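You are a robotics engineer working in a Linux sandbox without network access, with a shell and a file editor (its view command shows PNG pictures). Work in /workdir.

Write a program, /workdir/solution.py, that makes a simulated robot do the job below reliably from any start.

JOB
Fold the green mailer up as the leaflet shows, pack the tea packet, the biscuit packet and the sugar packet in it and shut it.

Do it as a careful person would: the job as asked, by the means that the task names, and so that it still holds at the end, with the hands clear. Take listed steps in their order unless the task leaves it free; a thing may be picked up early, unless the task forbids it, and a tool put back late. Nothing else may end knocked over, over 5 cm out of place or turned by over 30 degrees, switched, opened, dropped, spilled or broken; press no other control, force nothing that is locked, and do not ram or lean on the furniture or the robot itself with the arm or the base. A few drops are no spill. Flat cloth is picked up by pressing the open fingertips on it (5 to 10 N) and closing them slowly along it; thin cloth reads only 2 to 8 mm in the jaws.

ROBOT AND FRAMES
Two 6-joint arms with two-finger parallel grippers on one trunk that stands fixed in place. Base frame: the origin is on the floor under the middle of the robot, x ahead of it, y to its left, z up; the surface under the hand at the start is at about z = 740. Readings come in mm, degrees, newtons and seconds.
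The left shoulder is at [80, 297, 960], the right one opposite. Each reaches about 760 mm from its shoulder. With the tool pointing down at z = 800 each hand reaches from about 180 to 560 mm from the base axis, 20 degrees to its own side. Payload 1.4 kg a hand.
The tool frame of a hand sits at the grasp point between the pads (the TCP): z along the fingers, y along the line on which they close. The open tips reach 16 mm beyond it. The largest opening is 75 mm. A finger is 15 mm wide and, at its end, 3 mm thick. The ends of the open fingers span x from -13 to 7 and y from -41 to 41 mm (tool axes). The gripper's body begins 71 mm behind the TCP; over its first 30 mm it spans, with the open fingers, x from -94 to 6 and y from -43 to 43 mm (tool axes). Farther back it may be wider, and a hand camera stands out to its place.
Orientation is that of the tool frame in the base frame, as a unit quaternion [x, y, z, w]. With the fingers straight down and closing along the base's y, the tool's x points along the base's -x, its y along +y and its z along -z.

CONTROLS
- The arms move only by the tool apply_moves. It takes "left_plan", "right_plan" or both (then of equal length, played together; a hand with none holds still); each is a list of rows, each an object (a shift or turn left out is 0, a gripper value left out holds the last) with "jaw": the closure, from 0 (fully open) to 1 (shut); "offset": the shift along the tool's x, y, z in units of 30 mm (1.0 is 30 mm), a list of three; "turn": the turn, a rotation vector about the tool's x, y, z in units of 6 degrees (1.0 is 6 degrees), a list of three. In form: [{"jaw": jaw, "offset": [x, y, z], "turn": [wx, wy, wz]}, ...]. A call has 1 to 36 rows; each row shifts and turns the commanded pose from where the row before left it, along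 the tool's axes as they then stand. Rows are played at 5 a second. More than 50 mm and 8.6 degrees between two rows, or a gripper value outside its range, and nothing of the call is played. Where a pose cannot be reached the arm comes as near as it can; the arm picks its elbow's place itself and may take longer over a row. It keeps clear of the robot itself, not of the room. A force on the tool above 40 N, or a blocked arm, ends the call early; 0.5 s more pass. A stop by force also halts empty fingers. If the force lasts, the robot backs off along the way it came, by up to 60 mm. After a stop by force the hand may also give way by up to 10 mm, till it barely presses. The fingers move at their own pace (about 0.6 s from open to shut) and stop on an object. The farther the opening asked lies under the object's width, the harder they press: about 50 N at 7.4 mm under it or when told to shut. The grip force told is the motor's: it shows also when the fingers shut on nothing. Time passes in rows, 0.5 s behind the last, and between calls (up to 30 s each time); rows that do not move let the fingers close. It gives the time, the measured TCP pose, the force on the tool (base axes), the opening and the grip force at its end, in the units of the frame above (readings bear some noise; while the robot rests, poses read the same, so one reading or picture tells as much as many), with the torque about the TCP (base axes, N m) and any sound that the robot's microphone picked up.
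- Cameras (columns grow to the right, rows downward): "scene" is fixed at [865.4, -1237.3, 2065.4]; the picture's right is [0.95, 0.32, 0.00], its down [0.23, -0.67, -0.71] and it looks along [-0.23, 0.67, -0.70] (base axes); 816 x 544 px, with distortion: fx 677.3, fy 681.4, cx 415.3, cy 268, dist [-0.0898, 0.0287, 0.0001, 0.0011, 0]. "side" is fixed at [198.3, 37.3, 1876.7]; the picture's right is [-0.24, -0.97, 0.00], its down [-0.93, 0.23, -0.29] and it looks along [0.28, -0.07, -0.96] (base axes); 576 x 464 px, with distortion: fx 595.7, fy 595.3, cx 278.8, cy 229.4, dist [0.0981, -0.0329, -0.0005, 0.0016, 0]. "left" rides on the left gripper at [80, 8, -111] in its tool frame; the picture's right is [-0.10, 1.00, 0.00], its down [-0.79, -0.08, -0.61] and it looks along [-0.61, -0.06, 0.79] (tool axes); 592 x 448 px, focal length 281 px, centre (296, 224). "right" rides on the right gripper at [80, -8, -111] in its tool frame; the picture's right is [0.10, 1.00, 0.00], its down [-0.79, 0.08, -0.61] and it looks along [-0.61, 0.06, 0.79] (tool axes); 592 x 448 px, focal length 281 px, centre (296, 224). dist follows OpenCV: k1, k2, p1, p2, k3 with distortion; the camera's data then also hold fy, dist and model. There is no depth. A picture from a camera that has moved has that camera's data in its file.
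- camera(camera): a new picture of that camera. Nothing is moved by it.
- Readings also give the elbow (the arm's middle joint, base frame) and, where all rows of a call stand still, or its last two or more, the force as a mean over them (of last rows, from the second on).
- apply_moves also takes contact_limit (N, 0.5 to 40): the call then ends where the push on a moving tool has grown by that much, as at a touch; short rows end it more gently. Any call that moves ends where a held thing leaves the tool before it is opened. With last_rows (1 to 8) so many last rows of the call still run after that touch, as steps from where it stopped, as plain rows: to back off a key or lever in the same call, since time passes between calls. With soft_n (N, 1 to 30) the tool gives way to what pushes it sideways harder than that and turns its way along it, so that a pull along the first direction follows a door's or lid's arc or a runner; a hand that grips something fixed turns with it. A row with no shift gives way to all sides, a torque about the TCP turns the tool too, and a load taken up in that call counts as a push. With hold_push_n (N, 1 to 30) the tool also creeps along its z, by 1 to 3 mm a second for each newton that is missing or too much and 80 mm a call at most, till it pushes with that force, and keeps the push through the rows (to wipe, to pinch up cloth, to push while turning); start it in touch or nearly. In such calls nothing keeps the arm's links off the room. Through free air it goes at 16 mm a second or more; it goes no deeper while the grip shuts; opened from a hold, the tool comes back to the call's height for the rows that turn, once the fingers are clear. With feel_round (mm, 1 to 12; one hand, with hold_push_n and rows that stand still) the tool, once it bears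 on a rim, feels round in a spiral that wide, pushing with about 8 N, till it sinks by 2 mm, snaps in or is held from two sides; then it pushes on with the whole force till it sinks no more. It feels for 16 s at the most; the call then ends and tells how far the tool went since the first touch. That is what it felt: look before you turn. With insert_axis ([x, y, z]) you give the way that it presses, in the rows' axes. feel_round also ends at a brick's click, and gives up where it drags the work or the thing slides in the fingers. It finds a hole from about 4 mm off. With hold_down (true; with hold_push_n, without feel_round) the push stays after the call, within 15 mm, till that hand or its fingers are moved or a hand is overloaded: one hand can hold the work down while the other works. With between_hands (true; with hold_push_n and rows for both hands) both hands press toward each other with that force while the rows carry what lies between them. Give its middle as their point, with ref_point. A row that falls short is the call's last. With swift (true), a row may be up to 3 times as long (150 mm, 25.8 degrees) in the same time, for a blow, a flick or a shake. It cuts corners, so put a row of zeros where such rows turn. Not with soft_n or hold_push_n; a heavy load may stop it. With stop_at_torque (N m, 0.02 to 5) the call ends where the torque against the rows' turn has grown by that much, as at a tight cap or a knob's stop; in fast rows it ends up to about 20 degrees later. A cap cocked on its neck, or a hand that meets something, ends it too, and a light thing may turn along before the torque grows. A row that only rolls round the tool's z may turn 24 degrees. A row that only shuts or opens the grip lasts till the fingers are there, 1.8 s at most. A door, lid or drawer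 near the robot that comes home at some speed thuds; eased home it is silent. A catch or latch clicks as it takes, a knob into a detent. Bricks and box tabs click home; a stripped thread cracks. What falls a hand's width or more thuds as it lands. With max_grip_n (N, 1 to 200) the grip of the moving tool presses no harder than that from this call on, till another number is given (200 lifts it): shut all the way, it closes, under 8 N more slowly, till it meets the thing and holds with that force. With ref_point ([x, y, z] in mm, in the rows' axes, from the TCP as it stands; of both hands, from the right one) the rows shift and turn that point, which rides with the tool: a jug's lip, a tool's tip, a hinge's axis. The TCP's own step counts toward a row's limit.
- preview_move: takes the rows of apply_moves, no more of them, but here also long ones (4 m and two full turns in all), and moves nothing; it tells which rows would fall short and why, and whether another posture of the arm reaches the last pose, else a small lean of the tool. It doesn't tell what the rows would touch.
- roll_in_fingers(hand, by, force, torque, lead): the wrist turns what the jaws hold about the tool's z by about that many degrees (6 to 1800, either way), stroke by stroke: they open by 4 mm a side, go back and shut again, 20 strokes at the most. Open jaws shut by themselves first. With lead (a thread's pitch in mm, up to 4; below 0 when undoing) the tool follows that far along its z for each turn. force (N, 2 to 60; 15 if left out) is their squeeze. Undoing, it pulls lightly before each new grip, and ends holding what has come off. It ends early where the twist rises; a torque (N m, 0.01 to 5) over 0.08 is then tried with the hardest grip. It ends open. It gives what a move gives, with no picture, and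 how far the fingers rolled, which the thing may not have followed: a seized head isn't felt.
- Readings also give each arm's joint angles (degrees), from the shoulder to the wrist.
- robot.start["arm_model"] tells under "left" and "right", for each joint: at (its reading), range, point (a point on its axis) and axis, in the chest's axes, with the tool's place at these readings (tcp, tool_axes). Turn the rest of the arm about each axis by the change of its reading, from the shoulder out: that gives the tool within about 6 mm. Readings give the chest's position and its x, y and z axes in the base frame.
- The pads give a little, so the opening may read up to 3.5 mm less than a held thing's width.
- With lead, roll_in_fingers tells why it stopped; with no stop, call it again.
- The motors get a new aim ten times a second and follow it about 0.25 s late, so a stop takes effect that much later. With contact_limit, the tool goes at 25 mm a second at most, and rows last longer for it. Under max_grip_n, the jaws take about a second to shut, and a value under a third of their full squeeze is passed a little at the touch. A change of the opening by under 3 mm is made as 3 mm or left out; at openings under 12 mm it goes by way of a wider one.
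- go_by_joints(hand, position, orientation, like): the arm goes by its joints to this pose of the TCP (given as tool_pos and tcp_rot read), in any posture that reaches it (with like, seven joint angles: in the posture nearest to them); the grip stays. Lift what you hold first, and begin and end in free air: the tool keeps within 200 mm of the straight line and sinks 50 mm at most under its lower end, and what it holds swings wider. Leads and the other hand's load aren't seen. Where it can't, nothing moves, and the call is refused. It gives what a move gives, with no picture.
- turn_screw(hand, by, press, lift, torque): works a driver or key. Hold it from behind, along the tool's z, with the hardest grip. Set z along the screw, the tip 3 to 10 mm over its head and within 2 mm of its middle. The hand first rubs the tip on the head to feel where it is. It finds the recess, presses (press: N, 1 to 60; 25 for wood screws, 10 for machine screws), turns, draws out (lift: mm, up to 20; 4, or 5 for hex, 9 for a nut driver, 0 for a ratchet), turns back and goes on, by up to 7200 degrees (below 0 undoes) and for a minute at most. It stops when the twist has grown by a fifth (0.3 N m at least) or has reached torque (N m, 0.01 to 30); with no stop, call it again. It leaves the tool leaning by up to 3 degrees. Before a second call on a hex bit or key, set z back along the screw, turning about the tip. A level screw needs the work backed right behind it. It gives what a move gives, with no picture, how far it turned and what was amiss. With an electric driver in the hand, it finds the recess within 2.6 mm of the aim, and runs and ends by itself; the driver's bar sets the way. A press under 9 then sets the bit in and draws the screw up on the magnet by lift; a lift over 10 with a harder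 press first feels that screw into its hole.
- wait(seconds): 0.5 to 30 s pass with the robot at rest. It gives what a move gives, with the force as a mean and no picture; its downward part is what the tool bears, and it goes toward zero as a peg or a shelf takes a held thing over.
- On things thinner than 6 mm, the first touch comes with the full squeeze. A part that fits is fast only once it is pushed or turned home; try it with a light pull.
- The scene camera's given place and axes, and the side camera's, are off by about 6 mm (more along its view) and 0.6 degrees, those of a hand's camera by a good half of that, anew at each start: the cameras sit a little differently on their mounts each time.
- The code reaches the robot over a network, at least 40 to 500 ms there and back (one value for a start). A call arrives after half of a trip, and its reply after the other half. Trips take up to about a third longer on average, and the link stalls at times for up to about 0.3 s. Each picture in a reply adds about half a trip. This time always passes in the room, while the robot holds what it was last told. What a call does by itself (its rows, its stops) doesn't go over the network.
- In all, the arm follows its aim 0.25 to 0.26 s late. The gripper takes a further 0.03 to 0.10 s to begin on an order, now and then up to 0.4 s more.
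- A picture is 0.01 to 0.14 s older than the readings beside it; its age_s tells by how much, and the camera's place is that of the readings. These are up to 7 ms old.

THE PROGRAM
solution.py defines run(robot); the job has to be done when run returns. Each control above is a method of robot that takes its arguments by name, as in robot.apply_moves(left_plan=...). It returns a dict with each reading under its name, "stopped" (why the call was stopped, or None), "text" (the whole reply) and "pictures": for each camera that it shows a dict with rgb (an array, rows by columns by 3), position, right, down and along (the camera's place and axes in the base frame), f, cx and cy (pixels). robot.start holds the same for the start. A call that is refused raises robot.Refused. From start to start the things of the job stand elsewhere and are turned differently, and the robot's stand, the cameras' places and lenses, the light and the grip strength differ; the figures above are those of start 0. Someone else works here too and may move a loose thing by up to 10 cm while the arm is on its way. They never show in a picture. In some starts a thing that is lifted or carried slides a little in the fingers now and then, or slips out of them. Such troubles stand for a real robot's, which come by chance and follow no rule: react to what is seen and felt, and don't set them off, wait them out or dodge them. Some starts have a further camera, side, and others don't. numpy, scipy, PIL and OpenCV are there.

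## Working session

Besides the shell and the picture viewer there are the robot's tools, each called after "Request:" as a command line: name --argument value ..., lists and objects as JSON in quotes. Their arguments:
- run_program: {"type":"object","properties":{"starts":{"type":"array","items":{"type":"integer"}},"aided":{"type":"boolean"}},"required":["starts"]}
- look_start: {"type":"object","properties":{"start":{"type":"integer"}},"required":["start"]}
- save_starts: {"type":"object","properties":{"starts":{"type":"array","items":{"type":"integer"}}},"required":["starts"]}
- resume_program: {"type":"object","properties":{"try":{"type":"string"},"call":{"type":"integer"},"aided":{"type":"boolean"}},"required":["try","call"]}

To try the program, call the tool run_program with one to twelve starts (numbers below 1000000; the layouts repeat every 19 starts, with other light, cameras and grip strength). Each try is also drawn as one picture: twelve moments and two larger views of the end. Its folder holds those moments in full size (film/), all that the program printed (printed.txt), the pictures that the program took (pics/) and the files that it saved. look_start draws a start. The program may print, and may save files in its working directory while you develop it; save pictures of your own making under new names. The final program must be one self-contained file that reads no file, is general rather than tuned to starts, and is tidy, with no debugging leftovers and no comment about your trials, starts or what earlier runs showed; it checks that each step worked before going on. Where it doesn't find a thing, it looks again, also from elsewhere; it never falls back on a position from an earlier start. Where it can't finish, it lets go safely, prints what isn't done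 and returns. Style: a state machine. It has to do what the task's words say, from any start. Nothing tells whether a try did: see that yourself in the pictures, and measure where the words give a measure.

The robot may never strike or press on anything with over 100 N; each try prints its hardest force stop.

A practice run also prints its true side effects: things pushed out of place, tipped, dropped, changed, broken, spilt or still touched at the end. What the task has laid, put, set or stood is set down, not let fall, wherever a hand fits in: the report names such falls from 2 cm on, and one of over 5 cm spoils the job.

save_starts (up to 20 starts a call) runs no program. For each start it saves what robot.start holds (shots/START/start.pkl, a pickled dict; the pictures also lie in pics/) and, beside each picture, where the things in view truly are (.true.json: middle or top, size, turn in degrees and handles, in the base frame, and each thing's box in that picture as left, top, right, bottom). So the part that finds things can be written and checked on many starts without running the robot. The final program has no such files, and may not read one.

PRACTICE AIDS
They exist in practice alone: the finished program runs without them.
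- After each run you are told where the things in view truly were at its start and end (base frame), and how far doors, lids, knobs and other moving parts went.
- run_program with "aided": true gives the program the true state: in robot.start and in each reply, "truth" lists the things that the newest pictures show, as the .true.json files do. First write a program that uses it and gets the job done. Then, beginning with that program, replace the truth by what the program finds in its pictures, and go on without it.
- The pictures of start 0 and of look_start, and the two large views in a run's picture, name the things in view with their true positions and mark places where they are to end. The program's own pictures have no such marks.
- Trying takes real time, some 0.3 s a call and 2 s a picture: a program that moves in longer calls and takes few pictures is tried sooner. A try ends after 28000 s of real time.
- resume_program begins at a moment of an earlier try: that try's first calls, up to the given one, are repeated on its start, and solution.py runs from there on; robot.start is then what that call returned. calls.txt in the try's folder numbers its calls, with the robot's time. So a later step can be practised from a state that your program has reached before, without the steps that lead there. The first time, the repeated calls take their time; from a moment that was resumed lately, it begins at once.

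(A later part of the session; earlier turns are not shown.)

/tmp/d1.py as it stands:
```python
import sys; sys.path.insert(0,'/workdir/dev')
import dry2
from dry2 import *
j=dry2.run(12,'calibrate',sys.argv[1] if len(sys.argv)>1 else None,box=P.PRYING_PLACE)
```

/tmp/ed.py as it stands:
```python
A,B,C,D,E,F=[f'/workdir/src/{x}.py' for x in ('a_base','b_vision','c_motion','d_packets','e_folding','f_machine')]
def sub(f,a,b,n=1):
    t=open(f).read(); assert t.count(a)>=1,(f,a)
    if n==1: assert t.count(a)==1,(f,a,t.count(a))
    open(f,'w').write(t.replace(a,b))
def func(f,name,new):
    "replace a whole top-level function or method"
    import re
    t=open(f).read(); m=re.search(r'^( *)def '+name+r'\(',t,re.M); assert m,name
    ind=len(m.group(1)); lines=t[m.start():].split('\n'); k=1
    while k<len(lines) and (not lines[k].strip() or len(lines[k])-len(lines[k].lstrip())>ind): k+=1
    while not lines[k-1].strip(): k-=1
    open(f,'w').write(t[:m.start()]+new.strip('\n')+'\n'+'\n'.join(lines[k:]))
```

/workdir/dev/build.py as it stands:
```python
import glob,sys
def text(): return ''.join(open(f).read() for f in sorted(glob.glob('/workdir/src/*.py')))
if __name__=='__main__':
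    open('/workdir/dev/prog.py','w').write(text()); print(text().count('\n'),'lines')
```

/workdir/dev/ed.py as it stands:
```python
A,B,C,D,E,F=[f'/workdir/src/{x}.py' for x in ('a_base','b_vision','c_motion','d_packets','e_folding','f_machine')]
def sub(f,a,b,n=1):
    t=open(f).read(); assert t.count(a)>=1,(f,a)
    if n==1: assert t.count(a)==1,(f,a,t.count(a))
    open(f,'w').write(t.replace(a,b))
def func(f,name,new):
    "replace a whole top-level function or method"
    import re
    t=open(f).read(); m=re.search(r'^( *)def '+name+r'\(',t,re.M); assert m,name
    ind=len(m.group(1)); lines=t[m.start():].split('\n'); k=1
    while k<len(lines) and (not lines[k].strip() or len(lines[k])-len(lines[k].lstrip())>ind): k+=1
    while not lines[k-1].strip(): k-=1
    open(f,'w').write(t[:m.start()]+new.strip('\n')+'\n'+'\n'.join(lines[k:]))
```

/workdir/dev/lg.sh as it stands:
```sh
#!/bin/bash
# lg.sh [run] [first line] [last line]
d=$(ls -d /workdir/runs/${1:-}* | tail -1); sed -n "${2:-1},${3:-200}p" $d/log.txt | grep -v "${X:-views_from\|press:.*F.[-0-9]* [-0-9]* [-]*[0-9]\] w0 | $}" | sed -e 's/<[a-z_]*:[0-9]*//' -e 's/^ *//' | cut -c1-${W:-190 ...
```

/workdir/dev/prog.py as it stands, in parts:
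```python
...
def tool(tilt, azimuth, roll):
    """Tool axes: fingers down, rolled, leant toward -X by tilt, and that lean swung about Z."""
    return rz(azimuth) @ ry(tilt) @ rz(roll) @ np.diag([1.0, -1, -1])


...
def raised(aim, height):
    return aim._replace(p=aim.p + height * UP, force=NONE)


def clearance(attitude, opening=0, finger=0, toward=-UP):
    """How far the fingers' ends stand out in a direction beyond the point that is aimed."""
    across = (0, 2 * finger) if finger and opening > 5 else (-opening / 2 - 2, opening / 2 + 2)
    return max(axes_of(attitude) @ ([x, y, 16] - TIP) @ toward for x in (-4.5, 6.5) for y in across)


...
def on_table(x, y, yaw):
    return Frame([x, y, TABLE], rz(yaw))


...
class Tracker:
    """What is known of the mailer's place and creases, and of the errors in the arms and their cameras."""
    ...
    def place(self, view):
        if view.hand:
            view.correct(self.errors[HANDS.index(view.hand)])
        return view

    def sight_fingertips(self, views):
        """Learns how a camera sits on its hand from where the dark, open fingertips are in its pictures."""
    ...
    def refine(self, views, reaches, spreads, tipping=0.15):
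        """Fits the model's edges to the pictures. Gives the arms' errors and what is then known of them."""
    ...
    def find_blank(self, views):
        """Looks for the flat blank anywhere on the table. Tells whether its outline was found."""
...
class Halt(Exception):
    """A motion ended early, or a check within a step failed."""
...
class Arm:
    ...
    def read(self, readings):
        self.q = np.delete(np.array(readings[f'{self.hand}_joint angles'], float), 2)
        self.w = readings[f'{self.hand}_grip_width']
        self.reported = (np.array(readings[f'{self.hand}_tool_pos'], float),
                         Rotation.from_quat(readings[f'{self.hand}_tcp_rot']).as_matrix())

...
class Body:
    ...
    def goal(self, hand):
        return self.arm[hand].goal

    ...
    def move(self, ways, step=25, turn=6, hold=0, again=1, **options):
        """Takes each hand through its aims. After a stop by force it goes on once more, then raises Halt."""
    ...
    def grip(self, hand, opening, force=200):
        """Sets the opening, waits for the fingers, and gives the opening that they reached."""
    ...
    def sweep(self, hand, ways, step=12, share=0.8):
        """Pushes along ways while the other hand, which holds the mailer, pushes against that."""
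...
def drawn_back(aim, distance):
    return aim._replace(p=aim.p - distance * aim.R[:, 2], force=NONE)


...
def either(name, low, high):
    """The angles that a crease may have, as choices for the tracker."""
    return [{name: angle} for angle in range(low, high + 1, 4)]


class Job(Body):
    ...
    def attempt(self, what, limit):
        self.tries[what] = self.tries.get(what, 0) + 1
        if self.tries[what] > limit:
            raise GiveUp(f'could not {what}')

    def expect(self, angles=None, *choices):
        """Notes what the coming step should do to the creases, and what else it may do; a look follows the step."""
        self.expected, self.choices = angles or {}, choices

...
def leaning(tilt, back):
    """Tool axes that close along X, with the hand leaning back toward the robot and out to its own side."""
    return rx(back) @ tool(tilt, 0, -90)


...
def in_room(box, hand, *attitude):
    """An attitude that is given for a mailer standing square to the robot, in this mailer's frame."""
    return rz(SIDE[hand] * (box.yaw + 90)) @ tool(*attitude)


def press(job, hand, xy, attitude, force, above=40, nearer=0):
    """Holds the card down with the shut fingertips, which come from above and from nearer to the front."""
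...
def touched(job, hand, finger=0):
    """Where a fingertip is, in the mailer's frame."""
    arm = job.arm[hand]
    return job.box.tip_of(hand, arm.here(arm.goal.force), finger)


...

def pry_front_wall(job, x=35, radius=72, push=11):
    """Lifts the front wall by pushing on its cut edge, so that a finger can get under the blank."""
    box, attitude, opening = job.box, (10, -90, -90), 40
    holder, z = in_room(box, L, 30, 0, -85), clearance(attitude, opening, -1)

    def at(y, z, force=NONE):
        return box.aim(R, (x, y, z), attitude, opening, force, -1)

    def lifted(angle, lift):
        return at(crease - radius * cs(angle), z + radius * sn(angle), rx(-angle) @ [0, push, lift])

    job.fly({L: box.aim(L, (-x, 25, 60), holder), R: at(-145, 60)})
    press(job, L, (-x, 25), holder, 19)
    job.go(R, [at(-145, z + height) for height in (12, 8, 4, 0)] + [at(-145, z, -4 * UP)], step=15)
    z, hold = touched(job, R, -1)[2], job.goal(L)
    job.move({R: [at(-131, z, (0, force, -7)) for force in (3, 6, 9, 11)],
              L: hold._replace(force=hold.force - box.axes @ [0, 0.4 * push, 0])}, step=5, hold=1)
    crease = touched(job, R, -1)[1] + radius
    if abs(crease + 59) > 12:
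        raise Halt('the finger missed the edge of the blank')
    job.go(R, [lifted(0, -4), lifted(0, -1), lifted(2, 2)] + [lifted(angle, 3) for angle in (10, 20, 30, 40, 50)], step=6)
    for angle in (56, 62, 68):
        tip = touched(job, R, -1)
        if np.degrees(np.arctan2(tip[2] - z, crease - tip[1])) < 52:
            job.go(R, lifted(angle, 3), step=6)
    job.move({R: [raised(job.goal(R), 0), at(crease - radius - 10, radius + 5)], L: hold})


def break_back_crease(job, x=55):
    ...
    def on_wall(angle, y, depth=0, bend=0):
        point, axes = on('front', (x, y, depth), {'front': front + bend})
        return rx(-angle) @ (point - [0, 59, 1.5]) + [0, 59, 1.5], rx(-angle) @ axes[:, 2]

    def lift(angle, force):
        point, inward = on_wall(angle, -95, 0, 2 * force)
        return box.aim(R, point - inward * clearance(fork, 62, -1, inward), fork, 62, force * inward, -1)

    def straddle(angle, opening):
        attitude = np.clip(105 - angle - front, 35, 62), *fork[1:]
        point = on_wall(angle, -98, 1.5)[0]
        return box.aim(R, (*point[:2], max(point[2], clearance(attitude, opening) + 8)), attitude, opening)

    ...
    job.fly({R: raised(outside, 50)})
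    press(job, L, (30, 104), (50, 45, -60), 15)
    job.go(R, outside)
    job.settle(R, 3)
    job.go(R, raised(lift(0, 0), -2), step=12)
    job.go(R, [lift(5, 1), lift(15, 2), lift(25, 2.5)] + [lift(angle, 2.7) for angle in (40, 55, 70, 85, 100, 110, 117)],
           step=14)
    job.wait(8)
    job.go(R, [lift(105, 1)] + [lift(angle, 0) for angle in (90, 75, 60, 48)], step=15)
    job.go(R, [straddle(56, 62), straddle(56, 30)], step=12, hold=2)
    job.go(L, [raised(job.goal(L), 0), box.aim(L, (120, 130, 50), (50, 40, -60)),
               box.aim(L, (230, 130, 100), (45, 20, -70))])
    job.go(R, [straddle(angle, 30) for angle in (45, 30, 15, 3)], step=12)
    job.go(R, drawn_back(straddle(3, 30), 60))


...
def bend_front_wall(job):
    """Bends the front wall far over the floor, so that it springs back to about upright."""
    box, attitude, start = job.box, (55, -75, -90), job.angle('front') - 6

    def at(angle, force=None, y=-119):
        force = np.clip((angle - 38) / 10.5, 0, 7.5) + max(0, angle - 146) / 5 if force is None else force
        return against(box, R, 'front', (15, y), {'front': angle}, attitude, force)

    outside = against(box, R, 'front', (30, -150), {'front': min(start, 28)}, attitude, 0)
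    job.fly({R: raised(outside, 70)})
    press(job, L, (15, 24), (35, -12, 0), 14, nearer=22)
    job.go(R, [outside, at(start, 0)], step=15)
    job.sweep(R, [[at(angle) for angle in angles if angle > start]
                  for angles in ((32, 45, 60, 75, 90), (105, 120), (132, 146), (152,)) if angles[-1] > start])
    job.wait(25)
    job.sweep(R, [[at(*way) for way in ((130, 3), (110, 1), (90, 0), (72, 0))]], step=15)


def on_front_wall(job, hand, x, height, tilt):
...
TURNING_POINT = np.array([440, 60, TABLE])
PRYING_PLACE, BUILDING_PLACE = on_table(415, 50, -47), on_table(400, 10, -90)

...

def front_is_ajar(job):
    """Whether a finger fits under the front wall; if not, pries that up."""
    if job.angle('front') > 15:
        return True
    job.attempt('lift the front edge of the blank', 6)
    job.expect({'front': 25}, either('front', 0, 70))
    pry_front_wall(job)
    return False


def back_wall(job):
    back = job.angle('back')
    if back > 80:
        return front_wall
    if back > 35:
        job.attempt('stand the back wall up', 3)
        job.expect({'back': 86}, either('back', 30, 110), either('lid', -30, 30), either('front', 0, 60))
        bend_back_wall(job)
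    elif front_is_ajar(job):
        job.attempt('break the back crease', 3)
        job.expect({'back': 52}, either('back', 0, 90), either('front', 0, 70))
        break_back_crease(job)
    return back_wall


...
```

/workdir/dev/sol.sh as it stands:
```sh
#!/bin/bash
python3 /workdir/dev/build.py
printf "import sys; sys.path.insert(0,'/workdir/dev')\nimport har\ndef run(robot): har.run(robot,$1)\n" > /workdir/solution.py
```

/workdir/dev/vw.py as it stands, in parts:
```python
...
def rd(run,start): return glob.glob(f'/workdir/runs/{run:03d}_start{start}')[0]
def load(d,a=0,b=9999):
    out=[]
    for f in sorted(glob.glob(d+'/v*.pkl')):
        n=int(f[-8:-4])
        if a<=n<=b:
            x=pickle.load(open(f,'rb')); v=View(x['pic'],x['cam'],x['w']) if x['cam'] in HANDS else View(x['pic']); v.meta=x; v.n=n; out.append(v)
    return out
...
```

```bash
cd /tmp; cat > e6.py <<'EOF'
from ed import *
func(E,'pry_front_wall','''
def pry_ear(job, radius=54, push=12):
    """Lifts the right front ear by pushing on its cut edge, so that a finger can get under the blank."""
    box, attitude, opening, y = job.box, leaning(10, 4), 40, -92
    holder, z = in_room(box, L, 20, -20, -20), clearance(attitude, opening, -1)

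    def at(x, z, force=NONE):
        return box.aim(R, (x, y, z), attitude, opening, force, -1)

    job.fly({L: box.aim(L, (55, y, 60), holder), R: at(156, 60)})
    press(job, L, (55, y), holder, 22)
    job.go(R, [at(156, z + height) for height in (12, 8, 4, 0)] + [at(156, z, -3 * UP)], step=15)
    z, hold = touched(job, R, -1)[2], job.goal(L)
    job.go(R, at(144, z, (-2, 0, -3)), step=5)
    job.move({R: at(144, z, (-push, 0, -3)), L: hold._replace(force=hold.force + box.axes @ [0.4 * push, 0, 0])})
    crease, angle, lift = touched(job, R, -1)[0] - radius, 0, 1.0
    for _ in range(10):
        turn = ry(-angle - 12)
        job.go(R, at(crease + radius * turn[0, 0], z + radius * turn[2, 0], turn @ [-push, 0, lift]), step=5)
        tip = touched(job, R, -1)
        reached = np.degrees(np.arctan2(tip[2] - z, tip[0] - crease))
        angle, lift = max(angle, reached), lift + 0.8 * (reached < angle + 6)
        if angle > 55:
            break
    job.move({R: [raised(job.goal(R), 0), at(crease + radius + 5, radius + 20)], L: hold})


def break_front_crease(job):
    """Takes the raised ear between the fingers and lifts the front wall by it."""
    box, fork = job.box, (62, -75, -90)

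    def under(x, y, z, force=NONE):
        return box.aim(R, (x, y, z), fork, 60, force, -1)

    def at(angle, opening=0, force=0):
        point, axes = on('right front ear', (121, -100, 1.5), {'front': angle})
        return box.aim(R, point, rx(28 - angle) @ tool(*fork), opening, force * axes[:, 2])

    z = clearance(fork, 60, -1)
    job.fly({R: under(140, -142, 60)})
    press(job, L, (15, 0), (25, -10, 10), 19)
    job.go(R, under(140, -140, z + 10), step=35)
    job.go(R, [under(140, -139, z + 5), under(140, -138, z), under(140, -138, z - 2, -2 * UP)])
    z = touched(job, R, -1)[2] + 2
    job.go(R, [under(140, -138, z), under(132, -108, z), under(123, -108, z + 1)], step=6)
    job.go(R, at(28, 20), step=5)
    if job.grip(R, 0) < 1:
        raise Halt('the fingers missed the ear')
    job.go(R, [at(angle, 0, 4) for angle in (36, 48, 62)], step=6, turn=4, hold=3)
    job.go(R, [at(45), at(30)], step=6, turn=4)
    job.grip(R, 26)
    job.go(R, drawn_back(job.goal(R), 55))
''')
s=open(F).read()
i=s.index('def front_is_ajar'); j=s.index('def back_wall')
s=s[:i]+'''def front_is_ajar(job):
    """Whether a finger fits under the front wall. If not, lifts that by its ear, or first pries the ear up."""
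    if job.angle('front') > 15:
        return True
    if job.angle('right front ear') > 17:
        job.attempt('break the front crease', 4)
        job.expect({'front': 28, 'right front ear': 12}, either('front', 0, 70), either('right front ear', -20, 70))
        break_front_crease(job)
    else:
        job.attempt('lift a corner of the blank', 6)
        job.expect({'right front ear': 30}, either('right front ear', 0, 80))
        pry_ear(job)
    return False


'''+s[j:]
s=s.replace("on_table(415, 50, -47)","on_table(406, 50, -49)")
open(F,'w').write(s)
EOF
python3 e6.py; cd /workdir;  python3 /tmp/d1.py square_up 2>&1 | grep "|\|Err\|line" | cut -c1-220; dev/sol.sh "resume=('073_start12',89),cheat=True,steps=7"
```

```text
   pry_ear:1268 < front_is_ajar:1715 < back_wall:1727 | CMDhands=39(2/3 j5 body) 
   pry_ear:1268 < front_is_ajar:1715 < back_wall:1727 | CMDhands=36(2/3 j5 body) 
   pry_ear:1268 < front_is_ajar:1715 < back_wall:1727 | CMDhands=32(2/3 j5 body) 
   pry_ear:1268 < front_is_ajar:1715 < back_wall:1727 | CMDhands=28(2/3 j5 body) 
   fly:991 < views_from:1002 |  | l:front=0,f+0,3/14
   fly:991 < views_from:1002 |  | l:floor=0,f-0,3/15
   bend_back_wall:1350 < back_wall:1726 | table left=5(8/11 body) 
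   bend_back_wall:1352 < back_wall:1726 | table left=2(1/2 body) 
   fly:991 < views_from:1002 |  | r:floor=0,f-0,2/13 r:front=-1,body,2/13 r:right front ear=2,body,2/13
   bend_front_wall:1370 < front_wall:1741 | board right=3(1/8 cam) CMDboard right=3(1/8 cam) 
   sweep:872 < bend_front_wall:1371 < front_wall:1741 | hands=31(3/4 body body) 
   sweep:872 < bend_front_wall:1371 < front_wall:1741 | CMDhands=37(0/1 body body) hands=28(0/1 body body) 
   sweep:872 < bend_front_wall:1374 < front_wall:1741 | hands=35(0/8 body body) 
   fly:991 < views_from:1002 |  | l:floor=0,f-0,2/14 l:back=2,body,2/14 l:lid=-1,body,2/14 l:tuck=7,j5,2/14 l:left wing=7,body,2/14
1885 lines
```

```bash
cd /tmp; cat > e7.py <<'EOF'
from ed import *
sub(F,"on_table(406, 50, -49)","on_table(415, 50, -47)")
sub(E,"in_room(box, L, 20, -20, -20), clearance","in_room(box, L, 25, -14, -20), clearance")
sub(E,"""    job.sweep(R, [[at(*way) for way in ((130, 3), (110, 1), (90, 0), (72, 0))]], step=15)
""","""    job.sweep(R, [[at(*way) for way in ((130, 3), (110, 1), (90, 0), (72, 0))]], step=15)
    job.go(L, [raised(job.goal(L), 0)] + [box.aim(L, place, holder) for place in ((15, 0, 25), (30, -5, 70))])
""")
sub(E,"""    box, attitude, start = job.box, (55, -75, -90), job.angle('front') - 6""","""    box, attitude, holder, start = job.box, (55, -75, -90), (35, -12, 0), job.angle('front') - 6""")
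sub(E,"press(job, L, (15, 24), (35, -12, 0), 14, nearer=22)","press(job, L, (15, 24), holder, 14, nearer=22)")
EOF
python3 e7.py; cd /workdir;  python3 /tmp/d1.py square_up 2>&1 | grep "|\|Err\|line" | cut -c1-220; dev/sol.sh "resume=('073_start12',89),cheat=True,steps=7"
```

```text
   pry_ear:1268 < front_is_ajar:1716 < back_wall:1728 | CMDhands=40(2/3 j5 body) 
   fly:991 < views_from:1002 |  | l:front=0,f+0,3/17
   fly:991 < views_from:1002 |  | l:floor=0,f-0,3/15
   bend_back_wall:1350 < back_wall:1727 | table left=5(8/11 body) 
   bend_back_wall:1352 < back_wall:1727 | table left=2(1/2 body) 
   fly:991 < views_from:1002 |  | r:floor=0,f-0,2/13 r:front=-1,body,2/13 r:right front ear=2,body,2/13
   sweep:872 < bend_front_wall:1371 < front_wall:1742 | hands=31(3/4 body body) 
   sweep:872 < bend_front_wall:1371 < front_wall:1742 | CMDhands=37(0/1 body body) hands=28(0/1 body body) 
   sweep:872 < bend_front_wall:1374 < front_wall:1742 | hands=35(0/8 body body) 
1886 lines
```

Request:
resume_program --try "073_start12" --call 89 --aided true

```text
start 12: the program ran to its end; ended at 256 s after 61 calls; force stops 0; side effects: none; picture: runs/082_start12/film.png
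truly, at the start (base frame, mm): green mailer middle [408.0, 50.0, 741.0], turned -90.0 degrees; tea packet middle [303.0, 476.0, 748.0], turned 45.0 degrees; green mailer inside top [412.0, 50.0, 743.0], turned -90.0 degrees; biscuit packet middle [433.0, 354.0, 748.0], turned -27.0 degrees; sugar packet middle [297.0, -202.0, 748.0], turned -116.0 degrees; green mailer right front ear middle [314.0, -67.0, 741.0], turned to -0.0 degrees (shut 90.0, open 0.0); green mailer front wall middle [313.0, 49.0, 741.0], turned to -0.0 degrees (shut 90.0, open 0.0); green mailer right outer wall middle [408.0, -80.0, 741.0], turned to -0.0 degrees (shut 90.0, open 0.0); green mailer left inner wall middle [407.0, 259.0, 741.0], turned to 0.0 degrees (shut 90.0, open 0.0); green mailer right wall top middle [408.0, -120.0, 741.0], turned to 0.0 degrees (shut 90.0, open 0.0); green mailer left wall top middle [407.0, 220.0, 741.0], turned to 0.0 degrees (shut 90.0, open 0.0); green mailer left front ear middle [313.0, 166.0, 741.0], turned to -0.0 degrees (shut 90.0, open 0.0); green mailer right inner wall middle [408.0, -159.0, 741.0], turned to 0.0 degrees (shut 90.0, open 0.0); green mailer left outer wall middle [407.0, 180.0, 741.0], turned to -0.0 degrees (shut 90.0, open 0.0); green mailer right back ear middle [502.0, -66.0, 741.0], turned to 0.0 degrees (shut 90.0, open 0.0); green mailer back wall middle [503.0, 50.0, 741.0], turned to -0.0 degrees (shut 90.0, open 0.0)
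truly, at the end (base frame, mm): green mailer middle [450.0, 71.0, 795.0], turned -53.0 degrees; tea packet middle [393.0, 449.0, 748.0], turned 1.0 degrees; green mailer inside top [452.0, 73.0, 792.0], turned -53.0 degrees; biscuit packet middle [512.0, 446.0, 748.0], turned 1.0 degrees; sugar packet middle [392.0, -413.0, 748.0], turned -180.0 degrees; green mailer left front ear middle [360.0, 149.0, 883.0], turned to 0.2 degrees (shut 90.0, open 0.0); green mailer left inner wall middle [323.0, 237.0, 795.0], turned to -0.0 degrees (shut 90.0, open 0.0); green mailer left wall top middle [346.0, 206.0, 795.0], turned to -0.0 degrees (shut 90.0, open 0.0); green mailer left outer wall middle [371.0, 175.0, 795.0], turned to -0.2 degrees (shut 90.0, open 0.0); green mailer front wall middle [431.0, 57.0, 884.0], turned to 29.3 degrees (shut 90.0, open 0.0); green mailer left back ear middle [428.0, 201.0, 742.0], turned to 0.1 degrees (shut 90.0, open 0.0); green mailer right front ear middle [507.0, -30.0, 882.0], turned to 18.3 degrees (shut 90.0, open 0.0); green mailer left lid wing middle [508.0, 253.0, 742.0], turned to 0.2 degrees (shut 90.0, open 0.0); green mailer back wall middle [500.0, 110.0, 742.0], turned to 63.2 degrees (shut 90.0, open 0.0); green mailer right wall top middle [553.0, -64.0, 795.0], turned to 0.1 degrees (shut 90.0, open 0.0); green mailer right inner wall middle [577.0, -95.0, 795.0], turned to -0.0 degrees (shut 90.0, open 0.0)
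truly, parts that move: green mailer right front ear turns from 90 (shut) to 0 (open) degrees: -0 at the start, -0 to 61.8 on the way, 18.3 at the end; green mailer front wall turns from 90 (shut) to 0 (open) degrees: -0 at the start, -0 to 59.6 on the way, 29.3 at the end; green mailer right outer wall turns from 90 (shut) to 0 (open) degrees: -0 at the start, -0.4 to 0.1 on the way, -0.2 at the end; green mailer left inner wall turns from 90 (shut) to 0 (open) degrees: 0 at the start, 0 to 0 on the way, -0 at the end; green mailer right wall top turns from 90 (shut) to 0 (open) degrees: 0 at the start, 0 to 0.1 on the way, 0.1 at the end; green mailer left wall top turns from 90 (shut) to 0 (open) degrees: 0 at the start, 0 to 0 on the way, -0 at the end; green mailer left front ear turns from 90 (shut) to 0 (open) degrees: -0 at the start, -0 to 0.2 on the way, 0.2 at the end; green mailer right inner wall turns from 90 (shut) to 0 (open) degrees: 0 at the start, 0 to 0 on the way, -0 at the end
```

```bash
cd /workdir; W=170 dev/lg.sh | grep -v "^[0-9]* pry_ear\|press:"
```

```text
STATE back_wall call 89 t 131 clock 17:11:45
STATE back_wall call 107 t 161 clock 17:12:48
LOOK 0.4s 110 conf 0.93 box (425.0, 52.0, 742.0, -52.0, 0) err [-6.5  1.3] -0.2 | RFear=29
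111 break_front_crease:1289  r at[139 -124 93] e[3 5 6] F[0 0 2] w59 | 
115 break_front_crease:1291  r at[135 -129 36] e[-1 -2 -3] F[0 -2 2] w59 | 
116 break_front_crease:1292  r at[136 -126 33] e[0 -2 6] F[2 -8 12] w59 | 
117 break_front_crease:1294  r at[119 -96 36] e[0 -1 0] F[1 1 -3] w59 | 
118 break_front_crease:1295  r at[123 -97 19] e[2 -2 -2] F[0 0 2] w20 | 
119 grip:852  r at[124 -92 27] e[3 4 6] F[0 -2 -2] w2 | RFear=8 fron=24
121 break_front_crease:1298  r at[122 -77 40] e[1 1 2] F[0 -5 -2] w2 | fron=60
122 break_front_crease:1299  r at[124 -92 28] e[3 2 6] F[3 0 3] w2 | fron=28
123 grip:852  r at[121 -94 22] e[0 0 0] F[0 -1 3] w26 | RFear=15
125 break_front_crease:1301  r at[134 -141 48] e[1 0 -2] F[0 2 -3] w26 | RFear=18 fron=23
STATE back_wall call 125 t 197 clock 17:14:05
LOOK 0.6s 128 conf 0.90 box (424.0, 52.0, 741.0, -53.0, 0) err [-5.8  2.2] 0.6 | fron=23 RFear=18
129 break_back_crease:1322  r at[52 -135 99] e[1 4 10] F[1 -1 2] w62 | 
133 break_back_crease:1324  r at[51 -140 39] e[0 -1 0] F[0 -1 2] w62 | 
134 break_back_crease:1326  r at[50 -80 38] e[-1 -1 -1] F[0 -2 2] w62 | 
135 break_back_crease:1327  r at[52 153 155] e[0 -2 -2] F[0 -5 2] w62 | fron=37 back=116 box(492,103,795,-53,116)
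136 wait 8 w0,62 | 
137 break_back_crease:1330  r at[50 -22 148] e[-1 -2 -1] F[0 3 -1] w62 | fron=29 back=70 box(456,76,798,-53,71)
138 break_back_crease:1331  r at[54 -19 137] e[-1 -5 -1] F[-1 -4 0] w30 | 
139 break_back_crease:1332  l at[230 130 102] e[0 0 2] F[0 4 0] w0 | box(450,71,795,-53,64)
140 break_back_crease:1334  r at[55 -96 24] e[0 -2 -1] F[0 0 3] w30 | 
141 break_back_crease:1335  r at[70 -147 52] e[1 -2 -1] F[-1 1 -4] w30 | 
STATE back_wall call 141 t 247 clock 17:15:37
LOOK 1.7s 150 conf 0.12 box (450.0, 71.0, 795.0, -53.0, 64) err [140.8 116.8] 60.3 | fron=29(-25) back=63(+9) Loute=-0(+6) RFear=18(-13)
GIVEUP back_wall GiveUp('the mailer is not in a shape that can be recognised')
END 150 t 256 17:15:55 {'find the flat mailer': 1, 'put the tea packet aside': 1, 'put the biscuit packet aside': 1, 'put the sugar packet aside': 1, 'move the blank into
```

```bash
cd /tmp; cat > e8.py <<'EOF'
from ed import *
sub(E,"""    def lift(angle, force):
        point, inward = on_wall(angle, -95, 0, 2 * force)
        return box.aim(R, point - inward * clearance(fork, 62, -1, inward), fork, 62, force * inward, -1)
""","""    def lift(angle, force, y=-95, attitude=fork, opening=62):
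        point, inward = on_wall(angle, y, 0, 2 * force)
        return box.aim(R, point - inward * clearance(attitude, opening, -1, inward), attitude, opening, force * inward, -1)
""")
sub(E,"np.clip(105 - angle - front, 35, 62), *fork[1:]","np.clip(105 - angle - front, 25, 62), *fork[1:]")
sub(E,"""    job.go(R, [lift(105, 1)] + [lift(angle, 0) for angle in (90, 75, 60, 48)], step=15)
    job.go(R, [straddle(56, 62), straddle(56, 30)], step=12, hold=2)
""","""    job.go(R, [lift(105, 1), lift(90, 0), lift(76, 0), lift(72, 0, -88, (25, *fork[1:]), 72)], step=15)
    job.go(R, [straddle(70, 72), straddle(62, 34)], step=12, hold=2)
""")
sub(E,"[straddle(angle, 30) for angle in (45, 30, 15, 3)]","[straddle(angle, 30) for angle in (50, 38, 26, 14, 3)]")
sub(F,"job.expect({'back': 52}","job.expect({'back': 58}")
EOF
python3 e8.py; cd /workdir;  python3 /tmp/d1.py front_wall 2>&1 | grep "|\|Err\|line" | cut -c1-220; cat src/b_vision.py | sed -n '/^class Tracker/,/^Packet/p'
```

```text
   pry_ear:1268 < front_is_ajar:1716 < back_wall:1728 | CMDhands=40(2/3 j5 body) 
   fly:991 < views_from:1002 |  | l:front=0,f+0,3/17
   fly:991 < views_from:1002 |  | l:floor=0,f-0,3/15
   bend_back_wall:1352 < back_wall:1727 | table left=2(1/2 body) 
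   fly:991 < views_from:1002 |  | r:floor=0,f-0,2/13 r:front=-1,body,2/13 r:right front ear=2,body,2/13
class Tracker:
    """What is known of the mailer's place and creases, and of the errors in the arms and their cameras."""

    def __init__(self):
        self.errors = np.zeros((len(HANDS), len(ARM_SPREAD)))
        self.knowledge = block_diag(*map(first_knowledge, HANDS))
        self.box = None
        self.angles = dict.fromkeys(CREASES, 0.0)
        self.doubt = dict.fromkeys(CREASES, 0.0)
        self.confirmed = 0.0

    def place(self, view):
        if view.hand:
            view.correct(self.errors[HANDS.index(view.hand)])
        return view

    def sight_fingertips(self, views):
        """Learns how a camera sits on its hand from where the dark, open fingertips are in its pictures."""
        view, arm, count = views[0], HANDS.index(views[0].hand), len(ARM_SPREAD)
        light = np.log(np.max([each.total for each in views], 0))

        def pixels(side, errors):
            view.correct(errors)
            return view.project(Frame(view.chain.p, view.chain.R).to_room(finger(side, view.opening + 1)[:8]))

        for side in (1, -1):
            outline, shape = pixels(side, self.errors[arm]), np.zeros((4 * 36, 4 * 44), np.float32)
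            x, y = np.round(outline[2]).astype(int) - [22, 10]
            fill(shape, 4 * (outline - [x, y]) + 1.5, 1)
            kernel = cv2.GaussianBlur(shape, (0, 0), 9) - cv2.GaussianBlur(shape, (0, 0), 4)
            patch = cv2.resize(light[y - 16:y + 52, x - 16:x + 60], None, fx=4, fy=4)
            offset = np.array(cv2.minMaxLoc(cv2.matchTemplate(patch, kernel, cv2.TM_CCOEFF))[3]) / 4 - 16
            rows = np.zeros((2, 2, count))
            rows[:, arm] = np.array([pixels(side, self.errors[arm] + unit)[2] - outline[2] for unit in np.eye(count)]).T
            rows = rows.reshape(2, -1) / TIP_NOISE
            self.knowledge = self.knowledge + rows.T @ rows
            self.errors = self.errors + np.linalg.solve(self.knowledge, rows.T @ offset / TIP_NOISE).reshape(2, -1)

    def search(self, views, starts, step):
        """Slides and turns the mailer from each starting place till its silhouette covers the most green."""
        def climb(box, step):
            def score(frame):
                shape = Shape(frame, self.angles)
                return sum(shape.overlap(view) for view in views)

            best = score(box)
            while step > 2:
                middle = box.to_room([0, 40, 0])
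                trials = [Frame(middle + shift + rz(turn) @ (box.origin - middle), rz(turn) @ box.axes)
                          for shift, turn in (((s * step * x, s * step * y, 0), s * step * t / 3)
                                              for x, y, t in np.eye(3) for s in (1, -1))]
                scores = [score(trial) for trial in trials]
                if max(scores) > best:
                    best, box = max(scores), trials[int(np.argmax(scores))]
                else:
                    step /= 2
            return best, box

        self.box = max((climb(box, step) for box in starts), key=lambda result: result[0])[1]

    def refine(self, views, reaches, spreads, tipping=0.15):
        """Fits the model's edges to the pictures. Gives the arms' errors and what is then known of them."""
        sizes = [len(ARM_SPREAD)] * 2 + [6, len(CREASES)] + [6] * len(views)
        left, right, body, creases, *postures = np.split(np.arange(sum(sizes)), np.cumsum(sizes)[:-1])
        spread = np.concatenate([[30, 30, 0.4, tipping, tipping, 10], [spreads.get(name, 0.3) for name in CREASES],
                                 np.tile(POSTURE_SPREAD, len(views))])
        prior, x = block_diag(self.knowledge, np.diag(spread ** -2.0)), np.zeros(sum(sizes))
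        level, angles = on_table(*self.box.origin[:2], self.box.yaw), np.array(list(self.angles.values()))
        for reach in reaches:
            shape, normal, gradient, found, expected = Shape(self.box, self.angles), prior.copy(), -prior @ x, 0, 0
            for view, posture in zip(views, postures):
                arm = left if view.hand == L else right
                view.correct(self.errors.ravel()[arm] + x[arm] + np.r_[x[posture], np.zeros(9)])
                edges = shape.edges(view)
                offset, strength = match(view, edges, reach)
                rows = np.zeros((len(offset), len(x)))
                rows[:, np.r_[arm, body, creases]] = self.sensitivity(view, shape, edges)
                rows[:, posture] = rows[:, arm[JOINTS]]
                weight = (strength > 0.35) * strength * np.where(edges.clear, 1, 0.35) / EDGE_NOISE ** 2
                weight /= 1 + (offset / (0.4 * reach)) ** 2
                normal += rows.T @ (rows * weight[:, None])
                gradient += rows.T @ (weight * offset)
                found += (edges.clear & (strength > 0.5)).sum()
                expected += edges.clear.sum()
            covariance = np.linalg.inv(normal)
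            x += covariance @ gradient
            self.box = Frame(level.origin + x[body[:3]], turned(x[body[3:]]) @ level.axes)
            self.angles = dict(zip(CREASES, angles + x[creases]))
        self.doubt = dict(zip(CREASES, np.sqrt(np.diag(covariance))[creases]))
        self.confirmed = found / max(expected, 40)
        return self.errors + x[np.array([left, right])], np.linalg.inv(covariance[:body[0], :body[0]])

    @staticmethod
    def sensitivity(view, shape, edges):
        """How far each edge point moves across its edge per unit of each arm error and each mailer variable."""
        slope = np.stack([((view.project(edges.point + 0.1 * axis) - edges.pixel) * edges.across).sum(1) / 0.1
                          for axis in np.eye(3)], 1)
        wrench = np.hstack([slope, np.cross(edges.point, slope)])
        chain, frames = view.chain, [shape.frames[name] for name in CREASES]
        arm = np.vstack([twists(chain.pivots, chain.axes), shifts(np.eye(3)), shifts(chain.R.T),
                         twists(view.eye, chain.R.T)])
        body = np.vstack([shifts(np.eye(3)), twists(shape.origins[0], np.eye(3))])
        hinges = twists([frame.to_room([*PANELS[name].pivot, CARD / 2]) for name, frame in zip(CREASES, frames)],
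                        [frame.axes @ [*PANELS[name].axis, 0] for name, frame in zip(CREASES, frames)])
        return np.hstack([-wrench @ arm.T, wrench @ body.T, wrench @ hinges.T * MOVED_BY[edges.owner]])

    def find_blank(self, views):
        """Looks for the flat blank anywhere on the table. Tells whether its outline was found."""
        points = np.array([view.at_height(2.0 * pixel[::-1], TABLE) for view in views
                           for pixel in np.argwhere(view.votes > 0)[::23]]).reshape(-1, 3)
        points = points[(np.abs(points[:, :2] - [420, 0]) < [330, 450]).all(1)]
        if len(points) < 30:
            return False
        middle = np.median(points, 0)
        self.search(views, [Frame(middle - rz(yaw) @ [0, 70, 0], rz(yaw)) for yaw in range(0, 360, 45)], 40)
        return True

    def follow(self, views, choices):
        """Finds the mailer near where it was. Each of the choices lists angles that some creases may now have."""
        def score(angles):
            shape = Shape(self.box, {**self.angles, **angles})
            return sum(shape.support(view, 3) + 0.15 * shape.overlap(view) for view in views)

        spreads = {name: 5 if abs(angle) > 8 else 2 for name, angle in self.angles.items()}
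        loose = {**spreads, **{name: 15 for options in choices for name in options[0]}}
        self.search(views, [self.box], 12)
        self.refine(views, (14, 10, 7, 5, 4), loose)
        for reaches in ((8, 6, 4, 3), (4, 3, 2, 2)):
            for options in choices:
                self.angles.update(max([{}] + options, key=score))
            self.refine(views, reaches, spreads)

    def calibrate(self, views):
        """Learns the arms' errors from pictures of the flat blank."""
        self.errors, self.knowledge = self.refine(views, (30, 22, 16, 12, 8, 6, 4, 3, 2, 2), {})


# ---------------------------------------------------------------- finding packets

WRAPPERS = {'tea': (47, 10, 0.55), 'biscuit': (4, 13, 0.45), 'sugar': (219, 25, 0.2)}  # hue, its range, saturation
Packet = namedtuple('Packet', 'centre yaw misfit')
```

```bash
cd /workdir; sed -n 1,75p runs/073_start8/log.txt | grep -v "views_from" | sed -e 's/<[a-z_]*:[0-9]*//' -e 's/^ *//' | cut -c1-210 | head -60; sed -n '/^WRAPPERS/,$p' src/b_vision.py
```

```text
STATE survey call 0 t 0 clock 16:01:00
CAL 12 conf 0.54 box (398.0, 77.0, 741.0, -67.0, 0) err [-9.4 -6.2] 0.4 | 
errors [-0.4 -0.5  0.5  4.4  0.4 -3.1 16.5 -8.7 -2.4  0.2 -4.5  0.  -2.  -0.8 -0.7] [ 0.2 -0.3 -0.5 -0.3  0.7 -1.1 -8.  -3.   4.3  0.4  0.4 -2.5 -0.1 -0.4 -0.2]
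packets tea LOST biscuit[324.6 402. ] err[-10.4  -6. ] -1 sugar[ 493.4 -235.7] err[-9.6 -5.7] 1
STATE clear_table call 12 t 13 clock 16:01:46
packets tea[465.7 510.5] err[25.7 11.5] -2
16 pick:1090  l at[328 77 96] e[-1 4 -2] F[1 -2 0] w69 r at[329 -249 189] e[1 0 -1] F[-1 -2 -1] w0 | 
packets biscuit[334.2 409.5] err[-0.8  1.5] -2
18 pick:1098  l at[332 84 26] e[0 -1 -2] F[-1 -1 1] w69 | 
22 pick:1100  l at[333 82 1] e[1 -2 -2] F[-1 0 2] w69 | 
23 grip:852  l at[332 83 4] e[-1 -1 1] F[-1 0 -1] w51 | 
26 park:1164  l at[348 150 15] e[1 -2 12] F[-1 -1 9] w48 | biscuit(390,445,764,-179,1)
27 grip:852  l at[347 150 12] e[0 -2 9] F[-1 -4 6] w69 | tea(439,502,748,-165,0) biscuit(390,442,756,-179,22)
29 park:1166  l at[347 151 103] e[-1 -1 5] F[0 -1 -3] w70 | 
packets biscuit[390.2 446.3] err[0.2 4.3] -2
STATE clear_table call 30 t 39 clock 16:02:27
31 pick:1090  r at[321 -25 96] e[-2 1 -2] F[0 -6 0] w60 l at[278 8 192] e[1 -5 2] F[0 2 1] w0 | 
packets sugar[ 493.6 -234.4] err[-9.4 -4.4] 1
33 pick:1098  r at[320 -25 25] e[-1 0 -3] F[0 0 1] w60 | 
36 pick:1100  r at[321 -24 3] e[-1 1 0] F[1 3 5] w60 | 
37 grip:852  r at[323 -25 4] e[1 0 1] F[1 6 -1] w46 | 
40 park:1164  r at[481 -109 3] e[3 -2 0] F[0 0 5] w38 | sugar(489,-410,748,179,0)
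41 grip:852  r at[473 -107 3] e[-4 0 0] F[-1 0 2] w60 | 
43 park:1166  r at[478 -106 104] e[1 1 6] F[-1 -1 -1] w60 | 
packets sugar[ 480.5 -417.3] err[-8.5 -7.3] 0
STATE clear_table call 44 t 58 clock 16:02:54
STATE place_blank call 44 t 58 clock 16:02:54
LOOK 0.3s 47 conf 0.65 box (398.0, 77.0, 741.0, -67.0, 0) err [-6.4 -3.5] 0.8 | 
48 drag_blank:1243  l at[85 97 59] e[-3 -1 -3] F[2 -2 0] w0 r at[86 -18 59] e[-1 0 -3] F[0 -2 0] w0 | 
49 drag_blank:1244  l at[87 99 8] e[-1 1 5] F[1 -1 7] w0 r at[86 -16 9] e[-2 2 6] F[1 -3 7] w0 | 
50 drag_blank:1245  l at[77 88 11] e[-7 13 6] F[2 6 10] w0 r at[117 20 8] e[-3 -4 3] F[-1 -8 11] w0 | box(414,63,741,-56,0)
STATE place_blank call 53 t 72 clock 16:03:22
LOOK 0.4s 56 conf 0.53 box (414.0, 61.0, 742.0, -55.0, 0) err [-5.4 -4.8] 0.5 | 
57 drag_blank:1243  l at[80 108 60] e[-1 2 -2] F[3 -1 0] w0 r at[79 -28 59] e[-2 -1 -3] F[0 -3 1] w0 | 
58 drag_blank:1244  l at[81 109 8] e[0 2 5] F[2 -1 6] w0 r at[82 -24 9] e[1 2 6] F[0 -3 6] w0 | 
59 drag_blank:1245  l at[77 110 11] e[-9 13 6] F[-1 6 10] w0 r at[85 -22 8] e[-8 -8 3] F[-3 -10 15] w0 | 
STATE place_blank call 65 t 90 clock 16:03:55
LOOK 0.4s 68 conf 0.60 box (421.0, 60.0, 741.0, -50.0, 0) err [-5.6 -4.1] 0.3 | 
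STATE calibrate call 68 t 94 clock 16:04:02
CAL 89 conf 0.87 box (421.0, 60.0, 741.0, -50.0, 0) err [-7.7 -4.8] 0.1 | 
errors [ -0.1  -0.6   0.    6.9   1.9  -1.3  22.4 -13.6  -4.7  -2.8   1.    0.1  -0.1   0.2  -0.2] [ 0.3 -0.2  0.1 -1.   1.1 -1.4 -7.1 -2.3  7.3 -0.2 -0.  -2.2 -0.3 -0.3  0. ]
STATE back_wall call 89 t 119 clock 16:04:41
90 pry_ear:1259  l at[57 -94 60] e[2 -2 0] F[2 0 1] w0 r at[137 -95 61] e[1 -3 -2] F[-1 -5 0] w40 | 
91 press:1218  l at[54 -92 45] e[-1 0 -1] F[0 -1 1] w0 | 
92 press:1219  l at[54 -93 8] e[-1 -1 4] F[1 1 7] w0 | 
93 press:1220  l at[51 -95 7] e[-4 -3 0] F[-1 -2 23] w0 | 
94 pry_ear:1261  r at[137 -90 7] e[1 2 5] F[1 0 7] w40 | 
95 pry_ear:1262  r at[137 -90 6] e[1 2 2] F[0 1 8] w40 | 
96 pry_ear:1264  r at[132 -89 8] e[7 3 2] F[5 5 3] w40 | 
97 pry_ear:1265  r at[120 -89 9] e[-5 3 2] F[13 5 3] w41 l at[51 -92 8] e[-4 0 2] F[4 -1 20] w0 | 
98 pry_ear:1269  r at[119 -89 12] e[0 3 -6] F[14 5 -2] w41 | RFear=3
99 pry_ear:1269  r at[119 -89 13] e[1 3 -10] F[13 3 -2] w41 | 
100 pry_ear:1269  r at[119 -89 17] e[1 3 -7] F[12 2 0] w41 | RFear=8
101 pry_ear:1269  r at[117 -89 24] e[1 3 -4] F[13 1 0] w41 | RFear=16
102 pry_ear:1269  r at[115 -89 29] e[3 3 -5] F[12 2 2] w41 | RFear=21
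103 pry_ear:1269  r at[108 -89 42] e[-1 3 3] F[11 1 5] w41 | RFear=37
104 pry_ear:1269  r at[106 -89 45] e[7 3 -4] F[11 3 5] w41 | RFear=41
105 pry_ear:1269  r at[101 -90 49] e[5 2 -2] F[9 4 7] w41 | RFear=49
106 pry_ear:1269  r at[100 -89 51] e[9 3 -4] F[10 4 7] w41 | RFear=51
107 pry_ear:1269  r at[93 -89 56] e[4 3 0] F[8 1 8] w41 | RFear=60
WRAPPERS = {'tea': (47, 10, 0.55), 'biscuit': (4, 13, 0.45), 'sugar': (219, 25, 0.2)}  # hue, its range, saturation
Packet = namedtuple('Packet', 'centre yaw misfit')


def packet_corners(name, centre, yaw):
    half = np.array(PACKETS[name]) / 2
    return corners(*zip(-half, half)) @ rz(yaw).T + centre


def coloured(view, name):
    hue, saturation, value = cv2.split(cv2.cvtColor(view.rgb / 255, cv2.COLOR_RGB2HSV))
    middle, span, least = WRAPPERS[name]
    return ((np.abs(wrap(hue - middle)) < span) & (saturation > least) & (value > 0.1)) * view.free


def outside(hull_points, pixels):
    """Signed distance of pixels from the convex hull of some points."""
    hull = hull_points[cv2.convexHull(hull_points.astype(np.float32), returnPoints=False)[:, 0]]
    side = np.roll(hull, -1, 0) - hull
    normal = side[:, ::-1] * [1, -1] / (norm(side)[:, None] + 1e-9)
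    return (pixels @ normal.T - (hull * normal).sum(1)).max(1)


def find_packet(view, name, floor=TABLE):
    """The packet that lies flat at this height, from the outline of its coloured wrapper, or None."""
    mask = coloured(view, name)
    count, labels = cv2.connectedComponents(cv2.dilate(mask, np.ones((5, 5), np.uint8)))
    sizes = np.bincount(labels[mask > 0], minlength=count)
    z = floor + PACKETS[name][2] / 2
    found = []
    for label in np.argsort(-sizes)[:4]:
        if sizes[label] < 30:
            break
        blob = np.zeros_like(mask)
        fill(blob, np.argwhere((labels == label) & (mask > 0))[:, ::-1], 1)
        border = cv2.findContours(blob, cv2.RETR_EXTERNAL, cv2.CHAIN_APPROX_NONE)[0][0][:, 0].astype(float)
        start = view.at_height(border.mean(0), z)
        if not (100 < start[0] < 850 and abs(start[1]) < 700):
            continue
        border = border[view.sample(cv2.erode(view.free, np.ones((7, 7), np.uint8)), border)[:, 0] > 0]
        if len(border) < 20:
            continue

        def misfit(x):
            return outside(view.project(packet_corners(name, [*x[:2], z], x[2])), border) + 0.5

        best = min((least_squares(misfit, [*start[:2], yaw], loss='soft_l1', max_nfev=25) for yaw in (0, 45, 90, 135)),
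                   key=lambda result: result.cost)
        outline = view.project(packet_corners(name, [*best.x[:2], z], best.x[2]))
        area = cv2.contourArea(cv2.convexHull(outline.astype(np.float32)))
        error = np.abs(best.fun).mean() * norm(start - view.eye) / view.picture['f']
        if blob.sum() > 0.7 * area and error < 2.5:
            found.append(Packet(np.array([*best.x[:2], z]), best.x[2], error))
    return min(found, key=lambda packet: packet.misfit, default=None)
```

```bash
cd /workdir; cat dev/vw.py | head -40; cat > /tmp/c1.py <<'EOF'
import sys,time; sys.path.insert(0,'/workdir/dev')
from vw import *
for st in (8,4,12,13):
  for reaches in ((30, 22, 16, 12, 8, 6, 4, 3),(40,40,30,30,22,22,16,16,12,8,6,4,3)):
    d=rd('073',st); vs=[v[0] if isinstance(v,tuple) else v for v in load(d,1,12)]; t=Tracker(); t0=time.process_time()
    vs=[t.place(v) for v in vs]
    for h in HANDS: t.sight_fingertips([v for v in vs if v.hand==h])
    vs=[t.place(v) for v in vs]
    t.find_blank(vs); t.refine(vs,reaches,{}); c=t.confirmed
    t.errors,t.knowledge=t.refine(vs,reaches+(2,2),{})
    print(st,len(reaches),'%.2f %.2f'%(c,t.confirmed),t.box.origin[:2],t.errors[0][:9],t.errors[1][:9],'%.1fs'%(time.process_time()-t0))
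EOF
python3 /tmp/c1.py
```

```text
import sys,glob,pickle,copy,numpy as np
sys.path.insert(0,'/workdir/dev')
import build; open('/workdir/dev/prog.py','w').write(build.text())
import prog as P
from prog import *
np.set_printoptions(precision=1,suppress=True,linewidth=220)
def rd(run,start): return glob.glob(f'/workdir/runs/{run:03d}_start{start}')[0]
def load(d,a=0,b=9999):
    out=[]
    for f in sorted(glob.glob(d+'/v*.pkl')):
        n=int(f[-8:-4])
        if a<=n<=b:
            x=pickle.load(open(f,'rb')); v=View(x['pic'],x['cam'],x['w']) if x['cam'] in HANDS else View(x['pic']); v.meta=x; v.n=n; out.append(v)
    return out
def draw(v,shape,scale=1):
    im=cv2.resize(np.ascontiguousarray(v.picture['rgb']),None,fx=scale,fy=scale,interpolation=cv2.INTER_CUBIC); e=shape.edges(v)
    for p,c in zip(e.pixel,e.clear): cv2.circle(im,tuple(np.round((p+.5)*scale-.5).astype(int).tolist()),1,(255,0,0) if c else (0,80,255),-1)
    return im
def sheet(ims,cols=2,out='/workdir/tmp/a.png'):
    h,w=ims[0].shape[:2]; W=np.zeros((h*((len(ims)+cols-1)//cols),w*cols,3),np.uint8)
    for i,im in enumerate(ims): W[i//cols*h:i//cols*h+h,i%cols*w:i%cols*w+w]=im
    cv2.imwrite(out,W[...,::-1])Traceback (most recent call last):
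  File "/tmp/c1.py", line 5, in <module>
    d=rd('073',st); vs=[v[0] if isinstance(v,tuple) else v for v in load(d,1,12)]; t=Tracker(); t0=time.process_time()
  File "/workdir/dev/vw.py", line 7, in rd
    def rd(run,start): return glob.glob(f'/workdir/runs/{run:03d}_start{start}')[0]
                                                        ^^^^^^^^^
ValueError: Unknown format code 'd' for object of type 'str'
```

```bash
cd /workdir; sed -i "s/rd('073',st)/rd(73,st)/" /tmp/c1.py; python3 /tmp/c1.py
```

```text
8 8 0.92 0.55 [388.6  70.6] [-0.4 -0.4  0.5  4.3  0.4 -3.1 16.3 -8.5 -2.4] [ 0.2 -0.3 -0.5 -0.3  0.7 -1.1 -8.1 -3.   4.3] 2.4s
8 13 0.92 0.91 [391.1  73. ] [  0.2  -0.1   0.2   6.2   1.8  -1.3  20.4 -12.5  -1. ] [ 0.3 -0.4 -0.3 -0.4  0.6 -1.  -5.3 -2.3  3.9] 2.7s
4 8 0.92 0.84 [468.4  51.8] [ 0.6 -0.5 -0.5 -1.2  1.5  2.4 -6.5 -1.6  2.6] [  0.4  -1.6  -0.1  -3.7  -0.3  -2.2 -14.5  -5.2   1.2] 2.2s
4 13 0.92 0.92 [468.7  49.5] [ 0.5 -0.5 -0.4 -1.2  1.5  2.5 -6.9 -4.6  2.3] [  0.2  -0.9  -0.2  -5.2  -0.1  -2.2 -19.6  -3.8   3. ] 2.5s
12 8 0.89 0.88 [403.1  51.2] [ 0.7 -0.  -0.5 -0.4  1.5 -0.3 -5.2  0.6  4.8] [ 0.6 -0.6 -0.2  1.   1.  -0.4  2.2  1.9  1.9] 2.4s
12 13 0.89 0.88 [403.1  51.2] [ 0.7 -0.  -0.5 -0.4  1.5 -0.3 -5.2  0.6  4.8] [ 0.6 -0.6 -0.2  1.   1.  -0.4  2.2  1.9  1.9] 2.8s
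13 8 0.90 0.90 [418.8  23. ] [ 0.3 -0.2 -0.3 -0.7  0.3 -1.3 -3.3 -1.4  4.8] [  0.7  -0.3  -0.7  -3.2   2.5   1.3 -16.4  -0.    3.4] 2.5s
13 13 0.90 0.90 [418.8  23. ] [ 0.3 -0.2 -0.3 -0.7  0.3 -1.3 -3.3 -1.4  4.8] [  0.7  -0.3  -0.7  -3.2   2.5   1.3 -16.4  -0.    3.4] 2.8s
```

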